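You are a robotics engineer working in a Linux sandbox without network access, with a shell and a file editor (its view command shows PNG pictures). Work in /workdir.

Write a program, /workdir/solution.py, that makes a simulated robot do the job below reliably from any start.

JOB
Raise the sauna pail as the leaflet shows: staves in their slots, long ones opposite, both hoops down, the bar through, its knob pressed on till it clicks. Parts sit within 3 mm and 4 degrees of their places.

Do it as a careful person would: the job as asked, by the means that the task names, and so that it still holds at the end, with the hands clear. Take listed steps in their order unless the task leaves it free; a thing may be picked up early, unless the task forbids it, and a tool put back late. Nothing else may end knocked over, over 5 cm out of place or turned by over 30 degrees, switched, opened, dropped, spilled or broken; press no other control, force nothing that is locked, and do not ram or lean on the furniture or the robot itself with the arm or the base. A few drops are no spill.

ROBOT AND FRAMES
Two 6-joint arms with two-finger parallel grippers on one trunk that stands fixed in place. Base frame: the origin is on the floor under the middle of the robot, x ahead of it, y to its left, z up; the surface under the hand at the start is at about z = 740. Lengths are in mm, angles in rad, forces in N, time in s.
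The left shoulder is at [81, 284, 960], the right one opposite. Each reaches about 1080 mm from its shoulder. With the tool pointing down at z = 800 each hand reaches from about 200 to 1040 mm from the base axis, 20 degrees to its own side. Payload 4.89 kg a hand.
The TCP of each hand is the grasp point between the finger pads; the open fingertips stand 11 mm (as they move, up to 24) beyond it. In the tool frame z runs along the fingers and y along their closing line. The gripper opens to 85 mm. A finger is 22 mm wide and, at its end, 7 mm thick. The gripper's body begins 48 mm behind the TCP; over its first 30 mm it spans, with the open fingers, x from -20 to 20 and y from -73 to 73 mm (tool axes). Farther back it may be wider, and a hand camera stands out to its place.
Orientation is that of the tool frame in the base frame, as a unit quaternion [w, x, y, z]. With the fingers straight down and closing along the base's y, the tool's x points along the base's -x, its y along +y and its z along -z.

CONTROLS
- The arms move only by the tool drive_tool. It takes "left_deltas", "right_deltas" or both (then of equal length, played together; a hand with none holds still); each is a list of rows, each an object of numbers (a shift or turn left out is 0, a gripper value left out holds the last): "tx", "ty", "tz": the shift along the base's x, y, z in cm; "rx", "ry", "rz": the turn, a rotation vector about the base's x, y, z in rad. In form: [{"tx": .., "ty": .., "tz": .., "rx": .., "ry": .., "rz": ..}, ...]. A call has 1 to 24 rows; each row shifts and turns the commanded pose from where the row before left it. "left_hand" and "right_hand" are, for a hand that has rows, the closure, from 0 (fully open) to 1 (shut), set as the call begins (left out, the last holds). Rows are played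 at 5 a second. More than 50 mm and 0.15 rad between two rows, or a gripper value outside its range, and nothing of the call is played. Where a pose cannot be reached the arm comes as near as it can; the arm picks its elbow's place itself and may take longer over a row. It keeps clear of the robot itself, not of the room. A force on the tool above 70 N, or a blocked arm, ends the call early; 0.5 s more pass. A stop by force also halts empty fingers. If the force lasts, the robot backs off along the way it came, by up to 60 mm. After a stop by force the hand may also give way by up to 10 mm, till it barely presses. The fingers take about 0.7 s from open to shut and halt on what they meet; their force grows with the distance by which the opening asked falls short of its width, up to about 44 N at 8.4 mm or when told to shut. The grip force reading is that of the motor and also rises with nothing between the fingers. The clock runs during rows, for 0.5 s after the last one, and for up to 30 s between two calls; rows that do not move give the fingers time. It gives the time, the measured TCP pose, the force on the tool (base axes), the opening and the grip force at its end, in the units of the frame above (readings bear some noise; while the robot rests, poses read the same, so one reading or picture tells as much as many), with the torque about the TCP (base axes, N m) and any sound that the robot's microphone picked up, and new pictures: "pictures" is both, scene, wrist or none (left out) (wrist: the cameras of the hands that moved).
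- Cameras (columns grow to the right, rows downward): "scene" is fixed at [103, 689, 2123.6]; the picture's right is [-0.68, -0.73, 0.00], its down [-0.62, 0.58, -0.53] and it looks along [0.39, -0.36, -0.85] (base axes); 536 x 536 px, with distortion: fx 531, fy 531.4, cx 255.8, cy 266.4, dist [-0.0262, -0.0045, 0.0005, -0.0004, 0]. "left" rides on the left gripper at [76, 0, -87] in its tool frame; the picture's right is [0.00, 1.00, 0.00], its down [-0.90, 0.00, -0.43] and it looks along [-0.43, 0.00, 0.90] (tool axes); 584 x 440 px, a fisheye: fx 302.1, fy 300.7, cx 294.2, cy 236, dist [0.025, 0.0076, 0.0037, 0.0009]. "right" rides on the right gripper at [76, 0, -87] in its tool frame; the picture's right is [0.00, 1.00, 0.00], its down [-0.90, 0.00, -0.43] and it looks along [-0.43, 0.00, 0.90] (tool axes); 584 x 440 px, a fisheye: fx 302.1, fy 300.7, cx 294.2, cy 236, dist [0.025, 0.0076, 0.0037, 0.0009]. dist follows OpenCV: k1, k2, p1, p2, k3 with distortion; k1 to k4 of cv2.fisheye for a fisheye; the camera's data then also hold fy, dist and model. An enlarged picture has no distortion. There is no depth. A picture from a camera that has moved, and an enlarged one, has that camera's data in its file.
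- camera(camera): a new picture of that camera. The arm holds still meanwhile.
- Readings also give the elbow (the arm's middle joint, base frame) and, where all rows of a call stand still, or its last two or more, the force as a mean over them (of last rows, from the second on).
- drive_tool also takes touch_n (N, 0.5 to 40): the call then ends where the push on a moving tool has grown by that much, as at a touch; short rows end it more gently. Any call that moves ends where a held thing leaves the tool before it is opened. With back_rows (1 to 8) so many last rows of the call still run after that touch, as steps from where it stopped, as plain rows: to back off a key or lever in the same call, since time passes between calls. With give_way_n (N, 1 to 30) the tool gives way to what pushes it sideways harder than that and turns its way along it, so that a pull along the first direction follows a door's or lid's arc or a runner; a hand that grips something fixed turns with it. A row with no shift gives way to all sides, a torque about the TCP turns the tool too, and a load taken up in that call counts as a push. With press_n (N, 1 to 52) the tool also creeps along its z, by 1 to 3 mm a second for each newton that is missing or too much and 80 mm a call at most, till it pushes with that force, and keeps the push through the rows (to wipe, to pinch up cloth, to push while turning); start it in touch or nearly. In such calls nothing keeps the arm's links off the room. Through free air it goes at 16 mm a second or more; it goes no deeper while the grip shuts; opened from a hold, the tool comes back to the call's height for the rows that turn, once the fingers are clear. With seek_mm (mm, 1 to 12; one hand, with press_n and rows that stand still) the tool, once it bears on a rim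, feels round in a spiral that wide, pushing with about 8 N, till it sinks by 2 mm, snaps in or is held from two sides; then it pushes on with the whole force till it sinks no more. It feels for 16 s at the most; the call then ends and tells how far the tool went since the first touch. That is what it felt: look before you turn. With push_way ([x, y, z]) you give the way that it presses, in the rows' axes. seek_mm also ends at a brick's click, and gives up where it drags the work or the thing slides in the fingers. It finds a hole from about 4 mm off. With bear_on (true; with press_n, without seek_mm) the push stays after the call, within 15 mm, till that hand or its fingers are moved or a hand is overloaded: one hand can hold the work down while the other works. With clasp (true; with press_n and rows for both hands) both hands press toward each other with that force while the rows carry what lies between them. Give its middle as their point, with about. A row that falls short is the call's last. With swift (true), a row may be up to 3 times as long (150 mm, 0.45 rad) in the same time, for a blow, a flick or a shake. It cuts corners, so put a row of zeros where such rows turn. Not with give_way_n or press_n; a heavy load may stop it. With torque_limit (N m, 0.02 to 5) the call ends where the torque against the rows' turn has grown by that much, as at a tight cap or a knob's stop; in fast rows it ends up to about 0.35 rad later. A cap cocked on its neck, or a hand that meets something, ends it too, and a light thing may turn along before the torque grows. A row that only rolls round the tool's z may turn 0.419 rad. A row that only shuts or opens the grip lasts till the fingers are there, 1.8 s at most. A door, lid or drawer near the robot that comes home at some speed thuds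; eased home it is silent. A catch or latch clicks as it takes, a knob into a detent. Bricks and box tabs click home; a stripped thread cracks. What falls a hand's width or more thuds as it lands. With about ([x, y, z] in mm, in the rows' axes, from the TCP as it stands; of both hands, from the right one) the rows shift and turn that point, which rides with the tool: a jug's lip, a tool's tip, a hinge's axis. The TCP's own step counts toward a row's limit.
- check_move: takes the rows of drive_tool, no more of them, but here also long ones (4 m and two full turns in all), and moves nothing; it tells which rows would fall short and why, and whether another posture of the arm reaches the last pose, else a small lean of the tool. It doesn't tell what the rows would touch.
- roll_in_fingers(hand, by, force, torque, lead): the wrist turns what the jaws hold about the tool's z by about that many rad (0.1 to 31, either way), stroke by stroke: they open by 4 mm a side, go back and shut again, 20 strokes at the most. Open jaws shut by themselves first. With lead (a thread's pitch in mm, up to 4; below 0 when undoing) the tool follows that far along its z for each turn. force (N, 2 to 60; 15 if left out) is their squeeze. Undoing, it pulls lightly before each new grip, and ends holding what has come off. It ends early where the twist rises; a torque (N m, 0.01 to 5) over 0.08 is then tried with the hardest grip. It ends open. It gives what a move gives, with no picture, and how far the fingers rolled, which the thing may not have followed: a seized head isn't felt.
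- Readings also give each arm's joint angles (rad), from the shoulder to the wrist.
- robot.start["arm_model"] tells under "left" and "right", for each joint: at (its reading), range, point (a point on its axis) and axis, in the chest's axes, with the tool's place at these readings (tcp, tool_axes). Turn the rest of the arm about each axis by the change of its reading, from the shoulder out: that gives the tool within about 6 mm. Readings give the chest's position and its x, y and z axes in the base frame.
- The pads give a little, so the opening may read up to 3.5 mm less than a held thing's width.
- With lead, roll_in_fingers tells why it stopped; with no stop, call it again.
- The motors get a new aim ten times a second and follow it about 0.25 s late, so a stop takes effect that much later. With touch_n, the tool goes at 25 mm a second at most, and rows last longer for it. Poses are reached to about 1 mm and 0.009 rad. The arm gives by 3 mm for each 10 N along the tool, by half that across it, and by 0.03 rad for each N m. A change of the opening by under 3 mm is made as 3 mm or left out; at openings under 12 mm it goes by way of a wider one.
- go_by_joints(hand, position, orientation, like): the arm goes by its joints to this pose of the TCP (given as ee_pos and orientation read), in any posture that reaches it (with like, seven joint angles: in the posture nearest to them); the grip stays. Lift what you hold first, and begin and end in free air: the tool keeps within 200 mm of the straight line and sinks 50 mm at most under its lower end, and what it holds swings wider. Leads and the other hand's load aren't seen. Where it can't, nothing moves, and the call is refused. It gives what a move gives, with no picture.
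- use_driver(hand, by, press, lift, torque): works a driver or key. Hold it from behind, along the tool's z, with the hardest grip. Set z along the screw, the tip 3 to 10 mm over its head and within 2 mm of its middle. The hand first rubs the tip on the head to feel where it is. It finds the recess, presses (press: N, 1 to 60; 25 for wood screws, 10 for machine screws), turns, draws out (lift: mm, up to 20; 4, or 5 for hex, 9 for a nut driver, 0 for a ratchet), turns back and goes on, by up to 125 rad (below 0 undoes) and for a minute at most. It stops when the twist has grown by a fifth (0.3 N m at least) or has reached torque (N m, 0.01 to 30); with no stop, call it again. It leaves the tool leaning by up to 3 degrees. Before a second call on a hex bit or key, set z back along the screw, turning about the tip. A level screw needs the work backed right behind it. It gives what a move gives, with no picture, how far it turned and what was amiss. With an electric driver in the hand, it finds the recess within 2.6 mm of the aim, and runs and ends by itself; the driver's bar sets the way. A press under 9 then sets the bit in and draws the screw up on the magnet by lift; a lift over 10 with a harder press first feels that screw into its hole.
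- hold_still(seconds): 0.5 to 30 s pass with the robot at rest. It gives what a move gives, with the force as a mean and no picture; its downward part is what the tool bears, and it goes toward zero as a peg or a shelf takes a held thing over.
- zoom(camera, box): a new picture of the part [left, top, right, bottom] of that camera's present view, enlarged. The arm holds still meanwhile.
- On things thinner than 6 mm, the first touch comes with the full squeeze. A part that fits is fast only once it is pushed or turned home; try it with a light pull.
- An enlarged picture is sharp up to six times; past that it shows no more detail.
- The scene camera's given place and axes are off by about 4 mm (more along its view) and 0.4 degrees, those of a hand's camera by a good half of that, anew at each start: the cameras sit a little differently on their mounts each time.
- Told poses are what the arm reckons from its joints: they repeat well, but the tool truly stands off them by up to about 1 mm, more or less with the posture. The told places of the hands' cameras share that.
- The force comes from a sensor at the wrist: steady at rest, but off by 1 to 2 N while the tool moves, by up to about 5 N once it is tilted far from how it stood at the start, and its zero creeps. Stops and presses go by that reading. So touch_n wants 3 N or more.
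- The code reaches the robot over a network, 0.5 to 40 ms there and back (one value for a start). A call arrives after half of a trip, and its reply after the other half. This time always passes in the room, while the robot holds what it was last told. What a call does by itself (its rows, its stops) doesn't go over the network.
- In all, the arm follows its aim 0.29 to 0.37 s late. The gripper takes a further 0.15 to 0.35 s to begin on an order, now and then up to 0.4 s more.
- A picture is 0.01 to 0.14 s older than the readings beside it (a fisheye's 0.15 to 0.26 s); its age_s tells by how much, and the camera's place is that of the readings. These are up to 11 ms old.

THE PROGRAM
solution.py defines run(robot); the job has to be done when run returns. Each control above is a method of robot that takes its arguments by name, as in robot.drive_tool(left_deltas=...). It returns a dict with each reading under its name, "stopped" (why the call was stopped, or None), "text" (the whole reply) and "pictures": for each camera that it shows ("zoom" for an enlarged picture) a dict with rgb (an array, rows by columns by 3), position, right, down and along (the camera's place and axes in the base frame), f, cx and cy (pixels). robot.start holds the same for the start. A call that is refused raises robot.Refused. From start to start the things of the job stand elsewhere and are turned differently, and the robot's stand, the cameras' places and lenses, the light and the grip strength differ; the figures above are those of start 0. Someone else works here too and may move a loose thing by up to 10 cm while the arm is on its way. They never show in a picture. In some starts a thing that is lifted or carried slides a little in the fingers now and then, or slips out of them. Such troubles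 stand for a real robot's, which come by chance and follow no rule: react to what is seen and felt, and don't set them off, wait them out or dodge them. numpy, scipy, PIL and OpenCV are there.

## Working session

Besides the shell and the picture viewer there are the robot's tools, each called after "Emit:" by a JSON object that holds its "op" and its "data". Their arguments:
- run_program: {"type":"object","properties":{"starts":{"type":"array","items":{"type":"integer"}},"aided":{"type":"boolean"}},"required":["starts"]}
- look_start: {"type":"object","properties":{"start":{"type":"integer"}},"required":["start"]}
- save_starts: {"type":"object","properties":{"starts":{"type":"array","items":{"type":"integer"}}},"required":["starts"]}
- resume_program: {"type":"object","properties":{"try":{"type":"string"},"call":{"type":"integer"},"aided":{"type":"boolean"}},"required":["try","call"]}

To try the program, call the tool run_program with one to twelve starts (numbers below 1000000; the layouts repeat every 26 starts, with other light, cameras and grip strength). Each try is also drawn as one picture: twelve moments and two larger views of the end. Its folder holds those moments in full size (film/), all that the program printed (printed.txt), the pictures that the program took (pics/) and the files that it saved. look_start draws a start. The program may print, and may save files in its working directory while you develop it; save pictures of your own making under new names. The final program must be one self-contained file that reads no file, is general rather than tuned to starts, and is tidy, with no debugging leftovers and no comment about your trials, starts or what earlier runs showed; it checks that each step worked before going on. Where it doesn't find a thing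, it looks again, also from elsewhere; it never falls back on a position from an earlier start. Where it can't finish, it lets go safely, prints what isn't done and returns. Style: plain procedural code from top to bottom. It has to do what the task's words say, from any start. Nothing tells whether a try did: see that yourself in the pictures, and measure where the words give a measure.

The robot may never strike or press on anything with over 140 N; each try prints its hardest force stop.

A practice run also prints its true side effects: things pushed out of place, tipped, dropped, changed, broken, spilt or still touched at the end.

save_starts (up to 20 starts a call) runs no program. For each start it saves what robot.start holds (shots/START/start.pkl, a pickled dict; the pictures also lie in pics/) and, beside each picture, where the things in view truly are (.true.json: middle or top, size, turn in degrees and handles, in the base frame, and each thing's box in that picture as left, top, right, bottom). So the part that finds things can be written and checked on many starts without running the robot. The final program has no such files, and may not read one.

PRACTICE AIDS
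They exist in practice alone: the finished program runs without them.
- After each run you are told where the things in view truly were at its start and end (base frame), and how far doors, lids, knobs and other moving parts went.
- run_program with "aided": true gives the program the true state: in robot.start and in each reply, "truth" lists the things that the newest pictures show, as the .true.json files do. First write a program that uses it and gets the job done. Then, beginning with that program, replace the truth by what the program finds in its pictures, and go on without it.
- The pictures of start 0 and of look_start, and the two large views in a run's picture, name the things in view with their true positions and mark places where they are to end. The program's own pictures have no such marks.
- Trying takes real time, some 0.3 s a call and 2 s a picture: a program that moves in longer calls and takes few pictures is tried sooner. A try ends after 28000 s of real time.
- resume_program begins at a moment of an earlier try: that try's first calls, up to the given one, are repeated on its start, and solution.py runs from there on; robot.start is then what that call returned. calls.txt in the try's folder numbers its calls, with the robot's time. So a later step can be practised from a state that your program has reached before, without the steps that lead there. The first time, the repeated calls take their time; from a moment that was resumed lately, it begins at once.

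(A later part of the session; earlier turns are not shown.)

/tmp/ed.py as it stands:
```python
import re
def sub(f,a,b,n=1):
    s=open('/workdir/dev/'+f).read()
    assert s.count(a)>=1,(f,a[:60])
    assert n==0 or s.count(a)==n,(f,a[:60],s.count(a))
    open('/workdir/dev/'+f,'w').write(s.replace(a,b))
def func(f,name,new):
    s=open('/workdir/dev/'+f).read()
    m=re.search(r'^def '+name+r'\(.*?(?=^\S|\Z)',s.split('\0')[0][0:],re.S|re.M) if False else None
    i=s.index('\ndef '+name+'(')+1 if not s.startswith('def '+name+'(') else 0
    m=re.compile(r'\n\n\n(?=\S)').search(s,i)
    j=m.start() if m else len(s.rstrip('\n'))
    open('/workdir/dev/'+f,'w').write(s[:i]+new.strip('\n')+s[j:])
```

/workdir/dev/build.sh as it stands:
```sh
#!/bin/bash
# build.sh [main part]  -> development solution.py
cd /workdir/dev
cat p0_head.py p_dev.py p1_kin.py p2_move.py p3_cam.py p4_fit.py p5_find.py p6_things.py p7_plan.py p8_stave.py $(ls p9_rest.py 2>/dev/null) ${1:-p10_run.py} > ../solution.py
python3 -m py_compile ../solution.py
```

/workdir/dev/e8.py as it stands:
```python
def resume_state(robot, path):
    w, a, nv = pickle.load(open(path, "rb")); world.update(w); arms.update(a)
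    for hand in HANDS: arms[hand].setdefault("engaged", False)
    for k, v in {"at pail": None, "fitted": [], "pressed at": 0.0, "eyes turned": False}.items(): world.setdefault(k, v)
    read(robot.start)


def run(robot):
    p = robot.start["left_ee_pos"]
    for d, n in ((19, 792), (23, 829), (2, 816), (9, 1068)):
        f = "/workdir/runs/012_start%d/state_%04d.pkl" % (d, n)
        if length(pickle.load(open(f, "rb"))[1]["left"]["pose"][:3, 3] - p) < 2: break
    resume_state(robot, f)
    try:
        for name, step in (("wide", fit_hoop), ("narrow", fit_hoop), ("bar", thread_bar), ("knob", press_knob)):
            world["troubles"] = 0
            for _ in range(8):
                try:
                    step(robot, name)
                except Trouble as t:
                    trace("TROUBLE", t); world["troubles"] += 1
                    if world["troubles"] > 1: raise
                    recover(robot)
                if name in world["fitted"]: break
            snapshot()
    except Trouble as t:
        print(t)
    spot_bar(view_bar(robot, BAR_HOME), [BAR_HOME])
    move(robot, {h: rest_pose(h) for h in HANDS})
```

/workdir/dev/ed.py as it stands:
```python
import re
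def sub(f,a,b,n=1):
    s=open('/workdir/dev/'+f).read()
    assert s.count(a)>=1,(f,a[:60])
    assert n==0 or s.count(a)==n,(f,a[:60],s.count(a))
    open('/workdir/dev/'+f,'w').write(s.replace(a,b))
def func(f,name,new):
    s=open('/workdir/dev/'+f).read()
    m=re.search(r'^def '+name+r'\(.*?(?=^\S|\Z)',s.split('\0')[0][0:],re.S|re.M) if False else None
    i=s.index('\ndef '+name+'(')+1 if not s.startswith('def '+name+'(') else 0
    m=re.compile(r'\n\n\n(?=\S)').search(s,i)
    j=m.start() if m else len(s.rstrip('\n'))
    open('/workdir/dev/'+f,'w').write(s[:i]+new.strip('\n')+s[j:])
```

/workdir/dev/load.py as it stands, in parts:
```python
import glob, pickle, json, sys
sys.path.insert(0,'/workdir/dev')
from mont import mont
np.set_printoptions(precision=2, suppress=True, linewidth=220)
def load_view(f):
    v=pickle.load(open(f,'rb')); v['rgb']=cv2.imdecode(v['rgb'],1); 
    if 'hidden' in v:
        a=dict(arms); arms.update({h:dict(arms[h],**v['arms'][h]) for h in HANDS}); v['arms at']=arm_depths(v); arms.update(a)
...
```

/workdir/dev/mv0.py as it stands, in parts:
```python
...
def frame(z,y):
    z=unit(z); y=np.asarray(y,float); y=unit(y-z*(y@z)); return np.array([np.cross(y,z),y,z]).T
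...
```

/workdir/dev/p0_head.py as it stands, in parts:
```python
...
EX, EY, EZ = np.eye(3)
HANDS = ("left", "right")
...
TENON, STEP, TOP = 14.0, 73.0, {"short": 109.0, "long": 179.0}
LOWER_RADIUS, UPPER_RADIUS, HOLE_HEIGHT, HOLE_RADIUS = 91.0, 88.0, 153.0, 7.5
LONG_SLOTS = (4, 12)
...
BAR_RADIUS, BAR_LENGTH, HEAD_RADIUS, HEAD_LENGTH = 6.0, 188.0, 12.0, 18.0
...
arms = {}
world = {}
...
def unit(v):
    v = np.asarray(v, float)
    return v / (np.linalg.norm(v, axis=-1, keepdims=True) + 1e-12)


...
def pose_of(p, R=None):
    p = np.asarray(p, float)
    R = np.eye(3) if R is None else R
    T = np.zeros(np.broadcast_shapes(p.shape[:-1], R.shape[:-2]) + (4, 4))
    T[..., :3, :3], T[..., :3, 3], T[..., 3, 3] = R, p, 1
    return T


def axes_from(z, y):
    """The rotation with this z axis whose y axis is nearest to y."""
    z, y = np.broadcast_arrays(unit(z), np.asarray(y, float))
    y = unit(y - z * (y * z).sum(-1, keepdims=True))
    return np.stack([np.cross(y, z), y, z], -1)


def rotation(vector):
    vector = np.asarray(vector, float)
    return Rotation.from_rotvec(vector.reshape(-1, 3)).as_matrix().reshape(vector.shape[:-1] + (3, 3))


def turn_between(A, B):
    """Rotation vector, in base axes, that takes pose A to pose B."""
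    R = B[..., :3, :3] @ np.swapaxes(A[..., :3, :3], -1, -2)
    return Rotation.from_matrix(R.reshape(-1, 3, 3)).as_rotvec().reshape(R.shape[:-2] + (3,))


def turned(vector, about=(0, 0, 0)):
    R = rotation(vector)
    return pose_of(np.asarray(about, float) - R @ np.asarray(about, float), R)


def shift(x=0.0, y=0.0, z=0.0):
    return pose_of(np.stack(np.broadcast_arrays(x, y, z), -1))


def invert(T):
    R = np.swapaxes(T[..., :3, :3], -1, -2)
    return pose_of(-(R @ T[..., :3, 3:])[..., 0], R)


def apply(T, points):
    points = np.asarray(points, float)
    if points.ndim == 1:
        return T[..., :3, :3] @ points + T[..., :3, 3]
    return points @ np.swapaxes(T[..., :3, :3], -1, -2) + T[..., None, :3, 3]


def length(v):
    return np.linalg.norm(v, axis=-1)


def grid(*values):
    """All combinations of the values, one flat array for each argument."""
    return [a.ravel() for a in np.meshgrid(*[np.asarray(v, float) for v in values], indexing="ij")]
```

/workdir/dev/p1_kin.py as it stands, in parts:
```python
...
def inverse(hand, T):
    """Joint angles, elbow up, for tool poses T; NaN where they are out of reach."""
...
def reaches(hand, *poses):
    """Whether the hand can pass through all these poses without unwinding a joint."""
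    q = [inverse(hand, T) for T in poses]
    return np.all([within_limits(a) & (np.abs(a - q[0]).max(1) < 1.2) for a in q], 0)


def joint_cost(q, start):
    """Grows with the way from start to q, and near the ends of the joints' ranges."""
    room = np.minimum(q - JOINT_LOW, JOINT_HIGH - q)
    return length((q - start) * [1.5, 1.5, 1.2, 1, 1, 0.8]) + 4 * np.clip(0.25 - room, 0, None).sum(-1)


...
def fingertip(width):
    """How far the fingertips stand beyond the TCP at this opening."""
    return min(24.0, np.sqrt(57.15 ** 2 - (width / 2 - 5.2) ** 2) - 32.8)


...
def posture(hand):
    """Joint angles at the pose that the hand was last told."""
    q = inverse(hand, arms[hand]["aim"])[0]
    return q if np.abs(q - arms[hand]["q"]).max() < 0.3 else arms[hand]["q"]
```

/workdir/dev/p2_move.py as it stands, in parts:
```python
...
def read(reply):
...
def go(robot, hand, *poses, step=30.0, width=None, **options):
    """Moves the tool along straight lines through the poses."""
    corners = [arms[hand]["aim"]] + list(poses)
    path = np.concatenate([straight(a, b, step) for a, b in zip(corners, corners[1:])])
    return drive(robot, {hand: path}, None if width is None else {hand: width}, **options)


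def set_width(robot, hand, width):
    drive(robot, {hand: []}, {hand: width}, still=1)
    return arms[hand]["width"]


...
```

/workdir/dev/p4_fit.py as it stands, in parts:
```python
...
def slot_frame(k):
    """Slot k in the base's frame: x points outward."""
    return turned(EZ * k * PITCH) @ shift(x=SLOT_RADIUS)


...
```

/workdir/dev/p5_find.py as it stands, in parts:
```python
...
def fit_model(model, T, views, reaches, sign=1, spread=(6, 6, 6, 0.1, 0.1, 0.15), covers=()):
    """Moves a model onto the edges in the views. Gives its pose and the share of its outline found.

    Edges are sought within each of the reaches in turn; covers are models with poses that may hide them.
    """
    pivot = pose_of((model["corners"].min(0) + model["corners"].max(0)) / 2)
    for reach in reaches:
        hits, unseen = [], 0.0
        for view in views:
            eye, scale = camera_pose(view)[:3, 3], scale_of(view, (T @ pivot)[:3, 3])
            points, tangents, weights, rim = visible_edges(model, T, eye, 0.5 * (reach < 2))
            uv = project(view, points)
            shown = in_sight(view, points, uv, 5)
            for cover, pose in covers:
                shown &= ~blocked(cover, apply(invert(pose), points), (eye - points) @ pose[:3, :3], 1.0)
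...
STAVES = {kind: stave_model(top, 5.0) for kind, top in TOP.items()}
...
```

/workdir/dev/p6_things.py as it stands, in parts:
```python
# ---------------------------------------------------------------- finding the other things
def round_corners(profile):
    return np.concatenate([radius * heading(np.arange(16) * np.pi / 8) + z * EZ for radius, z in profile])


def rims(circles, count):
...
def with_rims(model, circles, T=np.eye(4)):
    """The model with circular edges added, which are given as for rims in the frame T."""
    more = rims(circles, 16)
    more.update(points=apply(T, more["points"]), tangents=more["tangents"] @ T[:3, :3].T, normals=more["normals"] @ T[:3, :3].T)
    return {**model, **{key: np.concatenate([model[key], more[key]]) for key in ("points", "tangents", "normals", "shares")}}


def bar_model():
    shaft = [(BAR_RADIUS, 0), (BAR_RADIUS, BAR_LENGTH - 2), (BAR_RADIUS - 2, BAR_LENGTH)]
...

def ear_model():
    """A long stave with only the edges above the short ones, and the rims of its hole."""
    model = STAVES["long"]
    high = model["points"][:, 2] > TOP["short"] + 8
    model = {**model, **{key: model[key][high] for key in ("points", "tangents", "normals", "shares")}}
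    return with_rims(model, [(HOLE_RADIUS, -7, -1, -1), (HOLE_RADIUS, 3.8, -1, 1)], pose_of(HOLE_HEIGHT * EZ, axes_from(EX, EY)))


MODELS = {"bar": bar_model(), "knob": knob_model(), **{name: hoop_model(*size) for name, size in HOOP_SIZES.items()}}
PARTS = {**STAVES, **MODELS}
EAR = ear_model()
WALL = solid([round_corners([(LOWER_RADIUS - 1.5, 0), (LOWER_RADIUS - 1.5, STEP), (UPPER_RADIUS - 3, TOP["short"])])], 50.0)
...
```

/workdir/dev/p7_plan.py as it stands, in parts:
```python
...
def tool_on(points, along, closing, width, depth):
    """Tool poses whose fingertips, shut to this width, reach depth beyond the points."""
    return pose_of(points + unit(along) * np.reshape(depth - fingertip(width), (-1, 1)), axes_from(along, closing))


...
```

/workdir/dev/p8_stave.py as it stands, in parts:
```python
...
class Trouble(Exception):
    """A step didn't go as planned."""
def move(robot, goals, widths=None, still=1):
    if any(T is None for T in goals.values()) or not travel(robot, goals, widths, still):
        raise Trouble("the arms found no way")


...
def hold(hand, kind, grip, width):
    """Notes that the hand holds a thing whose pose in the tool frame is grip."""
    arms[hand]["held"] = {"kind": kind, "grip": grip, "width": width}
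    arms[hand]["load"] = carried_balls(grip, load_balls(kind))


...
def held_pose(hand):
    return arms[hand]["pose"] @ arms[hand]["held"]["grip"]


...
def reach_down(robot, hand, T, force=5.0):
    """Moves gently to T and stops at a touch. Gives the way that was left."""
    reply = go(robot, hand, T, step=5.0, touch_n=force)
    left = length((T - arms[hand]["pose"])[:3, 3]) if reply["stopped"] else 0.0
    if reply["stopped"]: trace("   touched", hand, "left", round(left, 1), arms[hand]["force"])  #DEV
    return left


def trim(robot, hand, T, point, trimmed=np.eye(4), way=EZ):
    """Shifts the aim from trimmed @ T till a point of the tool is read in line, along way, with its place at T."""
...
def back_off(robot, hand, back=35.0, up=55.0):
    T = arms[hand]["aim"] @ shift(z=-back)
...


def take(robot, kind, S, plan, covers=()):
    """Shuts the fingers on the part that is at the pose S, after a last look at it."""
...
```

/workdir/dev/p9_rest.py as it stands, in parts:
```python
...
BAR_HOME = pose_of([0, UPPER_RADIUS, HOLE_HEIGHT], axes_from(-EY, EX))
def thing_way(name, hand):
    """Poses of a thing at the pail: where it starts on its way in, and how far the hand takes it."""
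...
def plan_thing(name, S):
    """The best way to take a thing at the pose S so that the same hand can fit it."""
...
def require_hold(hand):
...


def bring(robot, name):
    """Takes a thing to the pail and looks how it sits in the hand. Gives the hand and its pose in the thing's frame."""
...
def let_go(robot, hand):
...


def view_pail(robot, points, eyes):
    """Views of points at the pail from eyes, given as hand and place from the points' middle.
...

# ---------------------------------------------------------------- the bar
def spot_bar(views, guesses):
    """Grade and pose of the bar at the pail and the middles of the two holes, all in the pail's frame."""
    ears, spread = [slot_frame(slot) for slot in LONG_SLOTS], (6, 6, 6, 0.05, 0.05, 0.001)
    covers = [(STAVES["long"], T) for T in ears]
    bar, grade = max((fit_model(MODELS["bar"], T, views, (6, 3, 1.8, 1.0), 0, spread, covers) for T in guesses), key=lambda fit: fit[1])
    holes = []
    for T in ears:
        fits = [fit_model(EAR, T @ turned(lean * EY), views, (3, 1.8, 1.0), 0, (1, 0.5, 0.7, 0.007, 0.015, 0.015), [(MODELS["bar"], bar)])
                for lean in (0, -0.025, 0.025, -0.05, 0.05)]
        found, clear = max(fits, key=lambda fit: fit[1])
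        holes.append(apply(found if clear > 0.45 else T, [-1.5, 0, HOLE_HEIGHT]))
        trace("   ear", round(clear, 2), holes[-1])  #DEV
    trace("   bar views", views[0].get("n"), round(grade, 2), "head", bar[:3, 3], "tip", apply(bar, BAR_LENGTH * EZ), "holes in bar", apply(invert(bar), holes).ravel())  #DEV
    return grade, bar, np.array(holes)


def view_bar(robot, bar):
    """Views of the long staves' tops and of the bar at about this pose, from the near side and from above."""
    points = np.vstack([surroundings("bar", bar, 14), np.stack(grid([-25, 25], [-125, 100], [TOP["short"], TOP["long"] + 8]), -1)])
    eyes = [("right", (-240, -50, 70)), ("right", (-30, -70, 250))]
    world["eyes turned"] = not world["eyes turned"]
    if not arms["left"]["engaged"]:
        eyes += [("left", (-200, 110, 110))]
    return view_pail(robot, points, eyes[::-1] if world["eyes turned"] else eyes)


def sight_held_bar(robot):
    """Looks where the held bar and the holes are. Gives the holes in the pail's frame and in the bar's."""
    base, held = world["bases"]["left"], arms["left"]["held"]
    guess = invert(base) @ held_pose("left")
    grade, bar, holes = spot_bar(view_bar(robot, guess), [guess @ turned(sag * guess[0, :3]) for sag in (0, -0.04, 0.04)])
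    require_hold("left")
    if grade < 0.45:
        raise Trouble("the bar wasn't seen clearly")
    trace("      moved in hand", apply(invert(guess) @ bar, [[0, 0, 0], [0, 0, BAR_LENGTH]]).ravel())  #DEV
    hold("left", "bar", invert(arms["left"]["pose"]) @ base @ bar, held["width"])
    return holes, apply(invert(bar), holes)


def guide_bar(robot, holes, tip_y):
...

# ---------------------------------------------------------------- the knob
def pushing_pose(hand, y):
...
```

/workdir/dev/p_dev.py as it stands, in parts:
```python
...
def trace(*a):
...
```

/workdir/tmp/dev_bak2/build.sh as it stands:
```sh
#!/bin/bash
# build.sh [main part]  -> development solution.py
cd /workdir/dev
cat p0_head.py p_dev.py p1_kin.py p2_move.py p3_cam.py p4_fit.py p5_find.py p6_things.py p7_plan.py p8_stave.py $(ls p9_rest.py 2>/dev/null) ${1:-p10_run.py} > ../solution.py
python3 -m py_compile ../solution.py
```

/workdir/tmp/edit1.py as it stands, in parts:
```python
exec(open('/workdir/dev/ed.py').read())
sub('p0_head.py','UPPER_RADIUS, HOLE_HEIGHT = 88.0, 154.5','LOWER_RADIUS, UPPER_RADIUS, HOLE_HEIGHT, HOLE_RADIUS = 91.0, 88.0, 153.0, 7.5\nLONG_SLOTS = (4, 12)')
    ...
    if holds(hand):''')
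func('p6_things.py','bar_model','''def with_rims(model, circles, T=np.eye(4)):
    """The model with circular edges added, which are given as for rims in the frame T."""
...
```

```bash
cd /workdir; grep -h " seat " runs/012_start*/log.txt | python3 -c "
import sys,re,numpy as np
z=[float(re.search(r'at \[([^\]]+)\]',l).group(1).split()[2]) for l in sys.stdin]
print(np.histogram(z,np.arange(-4,18,1.0)))"
python3 - <<'E'
exec(open('/workdir/dev/ed.py').read())
sub('p5_find.py','''    pivot = pose_of((model["corners"].min(0) + model["corners"].max(0)) / 2)
''','''    pivot = pose_of(model.get("pivot", (model["corners"].min(0) + model["corners"].max(0)) / 2))
''')
sub('p6_things.py','''def ear_model():
    """A long stave with only the edges above the short ones, and the rims of its hole."""
    model = STAVES["long"]
    high = model["points"][:, 2] > TOP["short"] + 8
    model = {**model, **{key: model[key][high] for key in ("points", "tangents", "normals", "shares")}}
    return with_rims(model, [(HOLE_RADIUS, -7, -1, -1), (HOLE_RADIUS, 3.8, -1, 1)], pose_of(HOLE_HEIGHT * EZ, axes_from(EX, EY)))
''','''def far_end(model, z):
    """The model with only its edges beyond z, and turning about its origin when it is fitted."""
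    return {**model, **{key: model[key][model["points"][:, 2] > z] for key in EDGE_DATA}, "pivot": np.zeros(3)}
''')
sub('p6_things.py','''for key in ("points", "tangents", "normals", "shares")}}


def bar_model''','''for key in EDGE_DATA}}


def bar_model''')
sub('p6_things.py','''# ---------------------------------------------------------------- finding the other things
''','''# ---------------------------------------------------------------- finding the other things
EDGE_DATA = ("points", "tangents", "normals", "shares")


''')
sub('p6_things.py','EAR = ear_model()','''TIP = far_end(MODELS["bar"], BAR_LENGTH - 65)
EAR = with_rims(far_end(STAVES["long"], HOLE_HEIGHT - 25), [(HOLE_RADIUS, -7, -1, -1), (HOLE_RADIUS, 3.8, -1, 1)],
                pose_of(HOLE_HEIGHT * EZ, axes_from(EX, EY)))''')
s=open('/workdir/dev/p9_rest.py').read()
i=s.index('# ---------------------------------------------------------------- the bar\n'); j=s.index('# ---------------------------------------------------------------- the knob')
s=s[:i]+'''# ---------------------------------------------------------------- the bar
HOLE = np.array([-1.5, 0, HOLE_HEIGHT])
HOLES = np.array([apply(slot_frame(slot), HOLE) for slot in LONG_SLOTS])
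EARS = [(STAVES["long"], slot_frame(slot)) for slot in LONG_SLOTS]


def spot_hole(views, k, bar):
    """The middle of the left or the right long stave's hole, in the pail's frame."""
    fits = [fit_model(EAR, EARS[k][1] @ turned(lean * EY), views, (3, 1.8, 1.0), 0, (0.3, 0.3, 0.7, 0.01, 0.02, 0.015),
                      [(MODELS["bar"], bar)]) for lean in 0.022 * np.arange(-3, 5)]
    T, grade = max(fits, key=lambda fit: fit[1])
    trace("   ear", k, round(grade, 2), apply(T, HOLE) - HOLES[k])  #DEV
    if grade < 0.4:
        raise Trouble("a long stave wasn't seen clearly")
    return apply(T, HOLE)


def view_bar(robot):
    points = np.stack(grid([-25, 25], [-120, 135], [HOLE_HEIGHT - 35, TOP["long"] + 8]), -1)
    return view_pail(robot, points, [("right", (-30, -90, 240)), ("left", (-220, 70, 70)), ("right", (-220, -70, 70))])


def spot_bar(views, guesses):
    """Grade and pose, in the pail's frame, of the bar as it lies in the holes."""
    fits = [fit_model(MODELS["bar"], T, views, (6, 3, 1.8, 1.0), -0.7, (6, 6, 6, 0.05, 0.05, 0.001), EARS) for T in guesses]
    bar, grade = max(fits, key=lambda fit: fit[1])
    trace("   bar views", views[0].get("n"), round(grade, 2), "head", bar[:3, 3], "tip", apply(bar, BAR_LENGTH * EZ))  #DEV
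    return grade, bar


def sight_tip(robot, k):
    """Looks closely at a hole and the held bar's tip. Gives the hole in the pail's frame and from the tip."""
    base, eyes = world["bases"]["left"], [("right", (-210, -17, 60)), ("right", (-25, -17, 215))]
    world["from above"] = not world["from above"]
    points = HOLES[k] + np.stack(grid([-25, 25], [-40, 75], [-28, 33]), -1)
    views = view_pail(robot, points, eyes[::-1] if world["from above"] else eyes)
    require_hold("left")
    guess = invert(base) @ held_pose("left")
    fits = [fit_model(TIP, guess @ turned(sag * guess[0, :3]), views, (4, 2.5, 1.5, 1.0), -0.7, (1.5, 1.5, 2, 0.03, 0.03, 0.001), EARS)
            for sag in 0.025 * np.arange(-3, 6)]
    bar, grade = max(fits, key=lambda fit: fit[1])
    trace("   tip views", views[0]["n"], round(grade, 2), apply(bar, BAR_LENGTH * EZ) - HOLES[k], "moved in hand", (apply(bar, [[0, 0, 0], [0, 0, BAR_LENGTH]]) - apply(guess, [[0, 0, 0], [0, 0, BAR_LENGTH]])).ravel())  #DEV
    if grade < 0.45:
        raise Trouble("the bar wasn't seen clearly")
    hold("left", "bar", invert(arms["left"]["pose"]) @ base @ bar, arms["left"]["held"]["width"])
    hole = spot_hole(views, k, bar)
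    return hole, hole - apply(bar, BAR_LENGTH * EZ)


def guide_bar(robot, holes, tip_y):
    """Brings the held bar, by the readings, in line with the holes and its tip to this y of the pail's frame."""
    base, way = world["bases"]["left"], unit(holes[1] - holes[0])
    head = holes[0] + way * ((tip_y - holes[0, 1]) / way[1] - BAR_LENGTH)
    for gain in (1.0, 0.7, 0.6, 0.5):
        bar = invert(base) @ held_pose("left")
        change = invert(bar) @ pose_of(head, axes_from(way, bar[:3, 1]))
        ends = np.array([[0, 0, 0], [0, 0, BAR_LENGTH]])
        misses = apply(change, ends) - ends
        trace("      guide", tip_y, misses.ravel(), arms["left"]["force"])  #DEV
        if length(misses[:, :2]).max() < 0.8 and abs(misses[0, 2]) < 2:
            return
        change = pose_of(gain * change[:3, 3], rotation(gain * turn_between(np.eye(4), change)))
        if reach_down(robot, "left", base @ bar @ change @ invert(base @ bar) @ arms["left"]["aim"], 6.0) > 4:
            raise Trouble("the bar met something")
        require_hold("left")


def push_bar(robot, tip_y):
    """Moves the held bar along its length till its tip is at this y of the pail's frame."""
    way = apply(invert(world["bases"]["left"]) @ held_pose("left"), BAR_LENGTH * EZ)[1] - tip_y
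    left = reach_down(robot, "left", pose_of(way * held_pose("left")[:3, 2]) @ arms["left"]["aim"], 4.0)
    trace("      push", round(way, 1), "left", left, arms["left"]["force"])  #DEV
    require_hold("left")


def pass_hole(robot, k, holes):
    """Gets the bar's tip through the first or the second hole, whose place in holes is brought up to date."""
    before = HOLES[k, 1] + 14
    for aside in 1.8 * np.array([(0, 0, 0), (0, 0, 0), (0, 0, 1), (0, 0, -1), (1, 0, 0), (-1, 0, 0)]):
        guide_bar(robot, holes, before)
        for _ in range(3):
            holes[k], off = sight_tip(robot, k)
            guide_bar(robot, holes + np.outer(np.arange(2) >= k, aside), before)
            if length(off[::2]) < 3:
                break
        push_bar(robot, max(HOLES[k, 1] - 24, UPPER_RADIUS - BAR_LENGTH))
        _, off = sight_tip(robot, k)
        if off[1] > 0 and length(off[::2]) < 4:
            return
        push_bar(robot, before)
    raise Trouble("the bar didn't find its hole")


def thread_bar(robot, name):
    """One move towards having the bar through both long staves, with its head at the left one."""
    holes = HOLES.copy()
    if world["at pail"] != name:
        _, grasp = bring(robot, name)
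        go(robot, "left", thing_way(name, "left")[0] @ grasp)
        world["at pail"] = name
    elif not arms["left"]["held"]:
        views = view_bar(robot)
        grade, bar = spot_bar(views, [turned(sag * EX, HOLES[0]) @ BAR_HOME @ shift(z=-out)
                                      for sag in (0, 0.12, 0.24, -0.2) for out in range(0, 130, 10)])
        if grade < 0.5 or length(apply(invert(bar), HOLES[0])[:2]) > 6:
            world["at pail"] = None
            world["things"].pop(name, None)
            raise Trouble("the bar isn't in the pail")
        world["things"][name] = world["bases"]["left"] @ bar
        off = spot_hole(views, 1, bar) - apply(bar, BAR_LENGTH * EZ)
        if off[1] > 0 and length(off[::2]) < 4.5:
            world["bar"] = bar
            world["fitted"].append(name)
            return
        take(robot, name, world["things"][name], plan_thing(name, world["things"][name]))
        require_hold("left")
    world["things"].pop(name, None)
    arms["left"]["engaged"] = True
    for k in (0, 1):
        tip_y = apply(invert(world["bases"]["left"]) @ held_pose("left"), BAR_LENGTH * EZ)[1]
        if k == 1 or tip_y > HOLES[0, 1] - 12:
            for y in np.arange(tip_y - 45, HOLES[k, 1] + 30, -45):
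                guide_bar(robot, holes, y)
            pass_hole(robot, k, holes)
    world["things"][name] = held_pose("left")
    let_go(robot, "left")
    back_off(robot, "left")


'''+s[j:]+'''

# ---------------------------------------------------------------- truing up
def set_upright(robot, k):
    """Takes the left or the right long stave by its top, which sets it upright between the pads."""
    hand = HANDS[k]
    options = world["bases"][hand] @ EARS[k][1] @ tool_on([HOLE[0], 0, TOP["long"]], -EZ, np.array([EX, -EX]), 11, 10.5)
    costs = np.where(reaches(hand, options), joint_cost(inverse(hand, options), posture(hand)), np.inf)
    T = options[costs.argmin()]
    move(robot, {hand: shift(z=55) @ T}, {hand: 38})
    go(robot, hand, shift(z=18) @ T)
    trimmed = trim(robot, hand, shift(z=18) @ T, fingertip(11) * EZ, way=0 * EZ)
    if reach_down(robot, hand, trimmed @ T, 4.0) < 4:
        set_width(robot, hand, 0)
        trace("   upright", k, arms[hand]["width"], arms[hand]["force"], (arms[hand]["pose"] - T)[:3, 3])  #DEV
        set_width(robot, hand, 30)
    go(robot, hand, shift(z=60) @ arms[hand]["aim"], step=15.0)


def true_up(robot, name):
    """Looks whether long staves, bar and knob sit in their places, and sets upright a stave that leans."""
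    views = view_bar(robot)
    grade, bar = spot_bar(views, [BAR_HOME @ shift(z=z) for z in (-6, 0, 6)])
    knob, seen = fit_model(MODELS["knob"], bar @ shift(z=2 * UPPER_RADIUS), views, (5, 3, 1.8, 1.0), -0.7, (1, 1, 4, 0.02, 0.02, 0.001), EARS)
    trace("   knob", round(seen, 2), (invert(bar) @ knob)[:3, 3])  #DEV
    if min(grade, seen) < 0.4:
        raise Trouble("bar and knob weren't seen clearly in their places")
    leans = [length((spot_hole(views, k, bar) - HOLES[k])[:2]) for k in (0, 1)]
    if max(leans) < 2.4 and abs(bar[1, 3] - UPPER_RADIUS) < 2.2:
        world["fitted"].append(name)
        return
    for k in np.argsort(leans)[::-1]:
        if leans[k] > min(1.5, max(leans) - 0.1):
            set_upright(robot, k)
'''
open('/workdir/dev/p9_rest.py','w').write(s)
sub('e8.py','"eyes turned"','"from above"')
sub('e8.py','("knob", press_knob))','("knob", press_knob), ("pail", true_up))')
sub('e8.py','''    spot_bar(view_bar(robot, BAR_HOME), [BAR_HOME])
''','')
E
```

```text
(array([ 0,  0,  9, 41, 12,  1,  0,  1,  0,  1,  0,  0,  2,  6, 14, 20,  0,
       27, 20,  3,  1]), array([-4., -3., -2., -1.,  0.,  1.,  2.,  3.,  4.,  5.,  6.,  7.,  8.,
        9., 10., 11., 12., 13., 14., 15., 16., 17.]))
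```

```bash
cd /workdir; sed -i 's/91.0, 88.0, 153.0, 7.5/91.0, 88.0, 153.5, 7.5/' dev/p0_head.py; ls runs/015_start19/state*; python3 - <<'E'
exec(open('/workdir/dev/ed.py').read())
s=open('/workdir/dev/e8.py').read()
i=s.index('    p = robot.start'); j=s.index('    resume_state(robot, f)')
s=s[:i]+'''    import glob
    for f in sorted(glob.glob("/workdir/runs/*/state_*.pkl"))[::-1]:
        w, a, _ = pickle.load(open(f, "rb"))
        if abs(w["clock"] - robot.start["clock"]) < 1 and length(a["left"]["pose"][:3, 3] - robot.start["left_ee_pos"]) < 2: break
    else:
        print("no state"); return
'''+s[j:]
s=s.replace('''            world["troubles"] = 0
''','''            world["troubles"] = 0
            if name in world["fitted"]: continue
''')
open('/workdir/dev/e8.py','w').write(s)
E
dev/build.sh e8.py; tail -2 runs/015_start19/calls.txt
```

```text
runs/015_start19/state_0825.pkl
runs/015_start19/state_0865.pkl
1138 1543.4 s zoom
1139 1546.4 s drive_tool
```

Emit:
{"op": "resume_program", "data": {"try": "015_start19", "call": 865}}

```text
start 19: the program ran to its end; ended at 1450 s after 164 calls; force stops 1, the hardest at 70 N; side effects: pail knob is still touched; pail bar does not stay where it was left; pail stave9 does not stay where it was left; picture: runs/016_start19/film.png
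truly, at the start (base frame, mm): long stave middle [932.0, -402.0, 747.0], turned 153.0 degrees; short stave middle [856.0, -104.0, 752.0], turned 180.0 degrees; short stave middle [893.0, -492.0, 760.0], turned 167.0 degrees; short stave middle [874.0, -217.0, 747.0], turned -170.0 degrees; short stave middle [639.0, -530.0, 747.0], turned -69.0 degrees; short stave middle [869.0, -449.0, 747.0], turned -175.0 degrees; short stave middle [806.0, -595.0, 747.0], turned -112.0 degrees; short stave middle [735.0, -237.0, 747.0], turned -72.0 degrees; long stave middle [669.0, 338.0, 747.0], turned -57.0 degrees; short stave middle [615.0, 54.0, 747.0], turned -108.0 degrees; short stave middle [920.0, 390.0, 754.0], turned 20.0 degrees; short stave middle [622.0, 140.0, 764.0], turned -73.0 degrees; short stave middle [804.0, 6.0, 759.0], turned 51.0 degrees; short stave middle [847.0, 371.0, 747.0], turned 122.0 degrees; short stave middle [673.0, 427.0, 747.0], turned -118.0 degrees; short stave middle [702.0, 81.0, 747.0], turned 171.0 degrees
truly, at the end (base frame, mm): long stave middle [555.0, -519.0, 951.0], turned -176.0 degrees; short stave middle [748.0, -27.0, 810.0], turned 64.0 degrees; short stave middle [673.0, -176.0, 810.0], turned -117.0 degrees; short stave middle [774.0, -47.0, 810.0], turned 41.0 degrees; short stave middle [656.0, -38.0, 810.0], turned 131.0 degrees; short stave middle [627.0, -95.0, 810.0], turned 176.0 degrees; short stave middle [636.0, -64.0, 810.0], turned 153.0 degrees; short stave middle [794.0, -108.0, 810.0], turned -4.0 degrees; long stave middle [699.0, -519.0, 927.0], turned -1.0 degrees; short stave middle [790.0, -75.0, 810.0], turned 19.0 degrees; short stave middle [631.0, -128.0, 810.0], turned -161.0 degrees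; short stave middle [737.0, -181.0, 810.0], turned -72.0 degrees; short stave middle [647.0, -156.0, 810.0], turned -139.0 degrees; short stave middle [684.0, -22.0, 810.0], turned 108.0 degrees; short stave middle [786.0, -139.0, 810.0], turned -26.0 degrees; short stave middle [765.0, -165.0, 810.0], turned -49.0 degrees
the knob didn't click
```

```bash
cd /workdir; grep -v "trim" runs/016_start19/log.txt | cut -c10-200 | sed -n 1,130p
```

```text
 83|   1] thing bar 0.77 (array([534.71,   0.03, 760.78]), array([-0., -1., -0.])) [0.77 0.66 0.46 0.46]
 83|   1] pick left bar [534.62 -84.97 760.58] 1.0 (array([-0.  , -0.26, -0.97]), array([ 0.  ,  0.97, -0.26])) 46.0
 90|   1]    check view 4 0.59 [ 1.26 -1.1   0.29]
 93|   1]    shut 25.9 [-0.2  0.3  0.4]
 96|   1] bring bar left 0.6 [709.92   5.7  938.18] [-0.   -0.25 -0.97] [ 0.31  0.66  1.26  2.    1.33 -1.24]
103|   2] held left left views 5 bar 0.64 [-0.71 -0.28  0.3 ] [-0.36  0.89 -0.  ] w 25.9
104|   2]       guide 96.5 [ 3.    1.41 11.72  2.06  1.04 11.71] [ 0.5  0.3 -0.1]
105|   2]       guide 96.5 [ 0.02 -0.63 -0.48  0.66 -1.   -0.48] [0.3 0.8 0.1]
106|   2]       guide 96.5 [ 0.26  0.26  0.48  0.38 -0.1   0.48] [ 0.4  0.6 -0.1]
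114|   2]    tip views 7 0.74 [-0.88 13.66  1.76] moved in hand [-0.56 -0.73 -0.14 -0.98 -0.72  1.38]
114|   2]    ear 0 0.77 [-0.75  0.1  -0.18]
114|   2]       guide 96.5 [ 0.52 -0.85 -0.35  1.95  0.07 -0.36] [ 0.4  0.4 -0.2]
115|   2]       guide 96.5 [ 0.24 -0.47  0.34 -1.    0.18  0.33] [0.2 0.8 0.1]
116|   2]       guide 96.5 [-0.72 -0.1  -0.2  -0.64 -0.53 -0.2 ] [ 0.4  0.5 -0.1]
117|   2]       guide 96.5 [-0.01  0.09 -0.21  0.1  -0.01 -0.21] [ 0.4  0.3 -0.4]
122|   2]       push 37.8 left 0.0 [ 0.6  0.7 -0.3]
130|   2]    tip views 9 0.71 [ -0.59 -23.67   0.69] moved in hand [ 0.01 -0.28 -0.4   0.93 -0.27  1.1 ]
130|   2]    ear 0 0.7 [-0.74 -6.45 -0.93]
130|   2]       guide 13.829349442956442 [-0.38  0.73 45.    1.23 -0.3  44.99] [ 0.2  0.9 -0.4]
138|   2]       guide 13.829349442956442 [ 0.21 -0.2  -0.44  0.17  0.3  -0.44] [0.3 0.8 0.2]
138|   2]       guide -31.170650557043558 [ 0.2  -0.08 44.56  0.16  0.42 44.56] [0.3 0.8 0.2]
145|   2]       guide -31.170650557043558 [ 0.15  0.65 -0.33  0.11  1.14 -0.33] [0.  0.7 0. ]
147|   2]       guide -31.170650557043558 [-0.05 -0.15  0.46 -0.09  0.34  0.46] [-0.2  0.5 -0.5]
147|   2]       guide -68.5 [-0.05 -0.05 37.79 -0.09  0.44 37.79] [-0.2  0.5 -0.5]
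153|   2]       guide -68.5 [ 0.01 -0.37 -0.02 -0.04 -1.53 -0.02] [-0.1  0.7  0. ]
154|   2]       guide -68.5 [ 0.01 -0.37 -0.02 -0.04 -1.53 -0.02] [ 0.1  0.9 -0.1]
156|   2]       guide -68.5 [-0.02  0.21 -0.48 -0.32  0.67 -0.48] [ 0.   1.1 -0.3]
168|   3]    tip views 11 0.8 [-0.37 13.97 -2.97] moved in hand [-0.39  0.24 -1.13  0.36  0.25 -2.43]
168|   3]    ear 1 0.85 [0.1  0.05 0.6 ]
168|   3]       guide -68.5 [-1.21  0.58 -0.04 -3.51  0.4  -0.05] [0.4 0.5 0.1]
171|   3]       guide -68.5 [ 0.6  -0.09  0.52  1.28 -0.24  0.52] [ 0.3  0.4 -1.1]
174|   3]       guide -68.5 [ 0.3   0.11  0.33  0.97 -0.04  0.33] [ 0.1  0.2 -1.1]
177|   3]       guide -68.5 [ 0.3   0.11  0.33  0.97 -0.04  0.33] [ 0.1  0.2 -1.2]
192|   3]    tip views 13 0.81 [ 0.26 13.11 -0.4 ] moved in hand [ 0.38 -0.22  1.12  0.39 -0.22 -1.4 ]
192|   3]    ear 1 0.83 [-0.38 -0.14  0.56]
192|   3]       guide -68.5 [ 0.92  0.04 -0.88 -0.89 -0.66 -0.89] [-0.1  0.8 -0.7]
193|   3]       guide -68.5 [-0.29 -0.97 -0.1  -2.09 -1.66 -0.11] [-0.4  0.4 -0.2]
195|   3]       guide -68.5 [-0.02  0.11  0.16  0.62  1.03  0.16] [ 0.3  0.  -0.4]
198|   3]       guide -68.5 [0.08 0.11 0.26 0.72 1.03 0.25] [ 0.3  0.3 -0.5]
209|   3]       push 31.4 left 0.0 [0.2 1.  0.1]
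224|   3]    tip views 15 0.69 [ -1.29 -17.5    1.22] moved in hand [ 0.13  0.32  0.09 -0.47  0.33  1.07]
224|   3]    ear 1 0.65 [-1.82 -6.43  0.24]
241|   5]    bar views 17 0.67 head [ -0.91  95.85 152.3 ] tip [  0.13 -92.15 151.73]
241|   5]    ear 1 0.77 [ 0.02  0.97 -0.08]
249|   5] thing knob 0.96 (array([ 537.4 , -488.55,  740.57]), array([-0., -0.,  1.])) [0.96 0.77 0.66 0.64]
250|   6] pick right knob [ 537.36 -488.57  750.57] 1.4 (array([-0.5 ,  0.5 , -0.71]), array([-0.5 ,  0.5 ,  0.71])) 48.0
253|   6]    check view 23 0.98 [0.01 0.24 0.04]
260|   6]    shut 25.9 [0.6 1.9 1.5]
264|   6] bring knob right 1.1 [ 709.81 -214.    931.87] [ 0.01  0.71 -0.71] [-0.15  0.51  1.64  2.    0.79 -1.79]
272|   6] held right right views 24 knob 0.9 [0.38 0.03 0.04] [-0.84 -0.37 -0.  ] w 25.9
296|   6]    backed [ 0.5  -0.17 -0.01] [-0.1  0.7  0. ]
302|   6]    before [-0.25 -0.01  5.58]
302|   6]    press [0. 0. 0.] [-0.6  0.5 -0.7] left [0. 0. 0.] [0.  0.7 0.3] 25.9
306|   6]    press [0.7 1.8 0.1] [-0.9  0.1 -0.4] left [ 0.  -0.1  0. ] [-0.1  0.6  0.1] 25.9
309|   6]    press [0.4 3.4 0. ] [-0.3 -0.4 -0.5] left [ 0.  -0.1  0. ] [ 0.   0.5 -0.1] 25.9
312|   6]    press [0.4 4.9 0.1] [-0.5  0.4 -0.6] left [ 0.  -0.1  0. ] [0.1 0.9 0. ] 25.9
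315|   6]    press [-0.3  5.5  0. ] [-0.4 -0.1 -0.5] left [ 0.  -0.1  0. ] [-0.2  0.7  0. ] 25.9
318|   6]    press [0.4 8.  0.1] [-0.4  0.3 -0.4] left [-0.6  0.6  0.2] [0.1 0.5 0. ] 25.9
322|   6]    press [-0.2  9.4 -0.1] [-0.7  0.4 -0.4] left [-0.2 -0.3  0. ] [0.2 0.5 0.1] 25.9
325|   6]    press [-0.2 10.5 -0.1] [-0.5  0.2 -0.4] left [-0.2 -0.3  0. ] [0.  0.5 0. ] 25.9
328|   6]    press [-0.4 12.1 -0.2] [-0.2  0.5 -0.2] left [0.7 0.6 0.1] [-0.1  0.1  0.1] 25.9
332|   6]    press [-0.5 13.5  0. ] [-0.5  0.5 -0.2] left [0.1 0.  0. ] [ 0.3  0.6 -0.3] 25.9
336|   6]    press [ 0.2 15.1 -0.2] [-0.1 -1.5  0. ] left [0.3 0.5 0. ] [0.4 2.2 0.2] 25.9
340|   6]    press [ 0.1 15.6  0. ] [-0.3 -4.1 -0.8] left [-0.4  0.6 -0.1] [0.3 4.6 0.3] 25.9
344|   6]    press [ 0.2 16.   0.4] [-0.5 -6.2 -0.7] left [0.2 1.4 0.2] [0.7 6.6 0.3] 25.9
348|   6]    press [ 0.2 15.7  0.5] [-0.5 -9.1 -1. ] left [0.3 0.9 0.1] [0.4 9.7 0.1] 25.9
352|   6]    press [ 0.3 17.4  0. ] [ -0.4 -11.6  -0.3] left [0.5 1.3 0. ] [ 0.2 12.6  0.4] 25.9
357|   6]    press [ 0.5 17.7  0.6] [ -0.5 -13.6  -0.8] left [ 0.6  1.  -0.1] [ 0.2 15.   0.4] 25.9
362|   6]    press [-0.3 18.5  0. ] [ -0.7 -15.7  -0.7] left [0.5 0.7 0. ] [ 0.1 16.5  0.8] 25.9
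366|   6]    press [-0.1 19.4  0.5] [ -0.7 -16.9  -1.7] left [ 0.4  1.  -0.1] [ 0.  18.   0.9] 25.9
371|   6]    press [ 0.2 19.8  0.2] [ -0.6 -18.7  -0.5] left [0.  0.5 0. ] [-0.1 19.5  1.2] 25.9
375|   6]    TEXT ['heard: snap'] {}
375|   6]    press [ 0.1 21.1 -0.2] [ -0.5 -19.3   0.1] left [0.1 0.7 0. ] [ 0.1 20.5  1.4] 25.9
379|   6]    press [-0.3 22.5  0.1] [ -0.6 -20.5  -1.3] left [ 0.3  0.8 -0.1] [ 0.3 21.4  1.3] 25.5
384|   6]    press [ 0.3 24.8  0.1] [ -1.3 -18.2   0.3] left [ 0.  -0.9  0.2] [ 1.1 18.7  1.3] 25.5
390|   6]    eased [array([-0.4,  0.4,  0. ]), array([ 0.2, 25.6, -0.1])] [array([0.1, 0.2, 0.2]), array([-0.1, -0.2, -1. ])]
390|   6]    after False [ -0.16   0.09 -20.03]
407|   6] TROUBLE the knob didn't click
413|   6] bring knob right 1.1 [ 709.39 -214.05  932.07] [ 0.02  0.71 -0.7 ] [-0.16  0.51  1.65  2.02  0.79 -1.77]
430|   7] held right right views 26 knob 0.56 [-5.25 -0.4  12.68] [-0.92 24.97  0.51] w 25.5
463|   7]    backed [ 0.6  -0.67  0.39] [0.3 0.6 0.5]
479|   7]    before [-0.66 -0.43  6.15]
479|   7]    press [0. 0. 0.] [ 0.2 -3.   3.5] left [0. 0. 0.] [0.1 0.6 0.2] 25.5
482|   7]    press [ 0.8  1.1 -0.1] [ 0.3 -3.4  4. ] left [0. 0. 0.] [0.4 0.7 0.4] 25.5
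487|   7]    press [ 0.2  2.3 -0.1] [ 0.8 -4.4  4.8] left [0. 0. 0.] [-0.1  0.6  0.4] 25.5
491|   7]    press [ 0.4  3.3 -0.1] [ 0.5 -5.3  4.4] left [0. 0. 0.] [0.3 0.6 0.3] 25.5
495|   7]    press [-0.1  5.1 -0.2] [ 0.4 -5.4  4.1] left [0. 0. 0.] [0.3 0.8 0.5] 25.5
499|   7]    press [0.3 6.3 0.2] [ 0.3 -6.1  4.7] left [ 0.  -0.1  0.1] [0.3 0.7 0.4] 25.5
503|   7]    press [-0.2  7.3  0.5] [ 0.5 -6.   4.6] left [0. 0. 0.] [0.2 0.6 0.3] 25.5
507|   7]    press [0.3 9.1 1. ] [ 0.2 -7.4  4.7] left [ 0.  -0.1  0. ] [0.3 0.7 0.5] 25.5
511|   7]    press [-0.2 10.1  0.9] [ 0.5 -7.5  5.4] left [ 0.  -0.1  0.1] [0.3 0.7 0.5] 25.5
515|   7]    press [ 0.1 11.1  0.9] [ 0.3 -9.3  8.2] left [-0.1 -0.1  0.1] [0.1 0.8 0.4] 25.5
519|   7]    press [ 0.1 12.4  1.1] [  0.3 -10.5   8.1] left [-0.1 -0.1  0.1] [0.4 0.6 0.6] 25.5
523|   7]    press [-0.1 13.3  1. ] [  0.5 -11.2   9.9] left [-0.1 -0.1  0.1] [0.3 0.7 0.2] 25.5
527|   7]    press [ 0.7 15.   0.6] [ -0.1 -12.1   9.6] left [-0.6  0.6 -0.6] [0.2 0.3 0.4] 25.5
532|   7]    press [ 0.3 14.6  0.8] [  0.2 -15.5  12. ] left [-0.8  0.1 -0.3] [0.4 0.  0. ] 25.5
536|   7]    press [ 0.1 15.1  1.2] [ -0.9 -19.6  13.6] left [0.3 0.  0.1] [ 0.1  0.4 -0.1] 25.5
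546|   7]    press [-0.3 17.6  2.1] [ -1.8 -14.4  16.9] left [ 0.9  1.3 -0.3] [ 0.2 -0.4  0.2] 25.5
550|   7]    press [-0.6 17.6  2.1] [ -3.4 -19.3  19.4] left [0.1 1.  0. ] [1.  2.3 0.6] 25.9
554|   7]    press [-0.5 17.6  2. ] [ -3.5 -23.4  21.3] left [0.7 0.9 0.1] [0.6 6.6 0.2] 25.9
559|   7]    press [ 0.  18.4  2.1] [ -4.6 -27.8  22.9] left [0.5 1.4 0.1] [0.9 8.6 1.2] 25.9
565|   7]    press [ 0.1 18.5  2. ] [ -5.1 -30.8  25.4] left [0.4 1.4 0.2] [ 1.3 11.2  0.1] 25.9
569|   7]    press [ 0.3 18.6  2. ] [ -5.1 -34.6  26.6] left [0.6 1.3 0.2] [ 1.1 14.7  1.6] 25.9
574|   7]    press [ 0.5 18.8  1.9] [ -6.  -37.9  28.8] left [0.4 1.4 0.2] [ 1.5 17.1  1.6] 25.9
579|   7]    press [ 0.  18.9  1.9] [ -4.7 -41.   30.5] left [0.2 1.2 0.3] [ 1.  20.7  1.7] 25.9
584|   7]    press [ 0.8 18.8  1.9] [ -6.2 -45.1  32.2] left [0.4 1.1 0.3] [ 1.4 24.2  2.2] 25.9
589|   7]    press [ 0.4 19.2  1.8] [ -4.9 -47.5  34.4] left [0.4 1.2 0.3] [ 1.3 24.7  2.1] 25.9
593|   7]    press [ 0.5 19.3  1.8] [ -5.8 -50.2  34.4] left [0.  1.2 0.5] [ 1.6 26.4  2.1] 25.9
598|   7]    press [ 0.6 19.5  1.6] [ -6.  -53.9  36.3] left [0.  0.9 0.5] [ 1.9 30.5  4. ] 25.9
603|   7]    TEXT ['stopped in row 1 (right hand): the force on the tool passed its limit at 70 N (the readings are from after the stop); the commanded pose is now the measured one'] {}
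613|   7]    eased [array([ 2. ,  0.3, -2.1]), array([ 1. , 17.7,  2.9])] [array([0.6, 0.1, 0.5]), array([ -0.4, -11. ,  15.8])]
613|   7]    after False [ -3.51   0.45 -11.47]
628|   7] TROUBLE the knob didn't click
```

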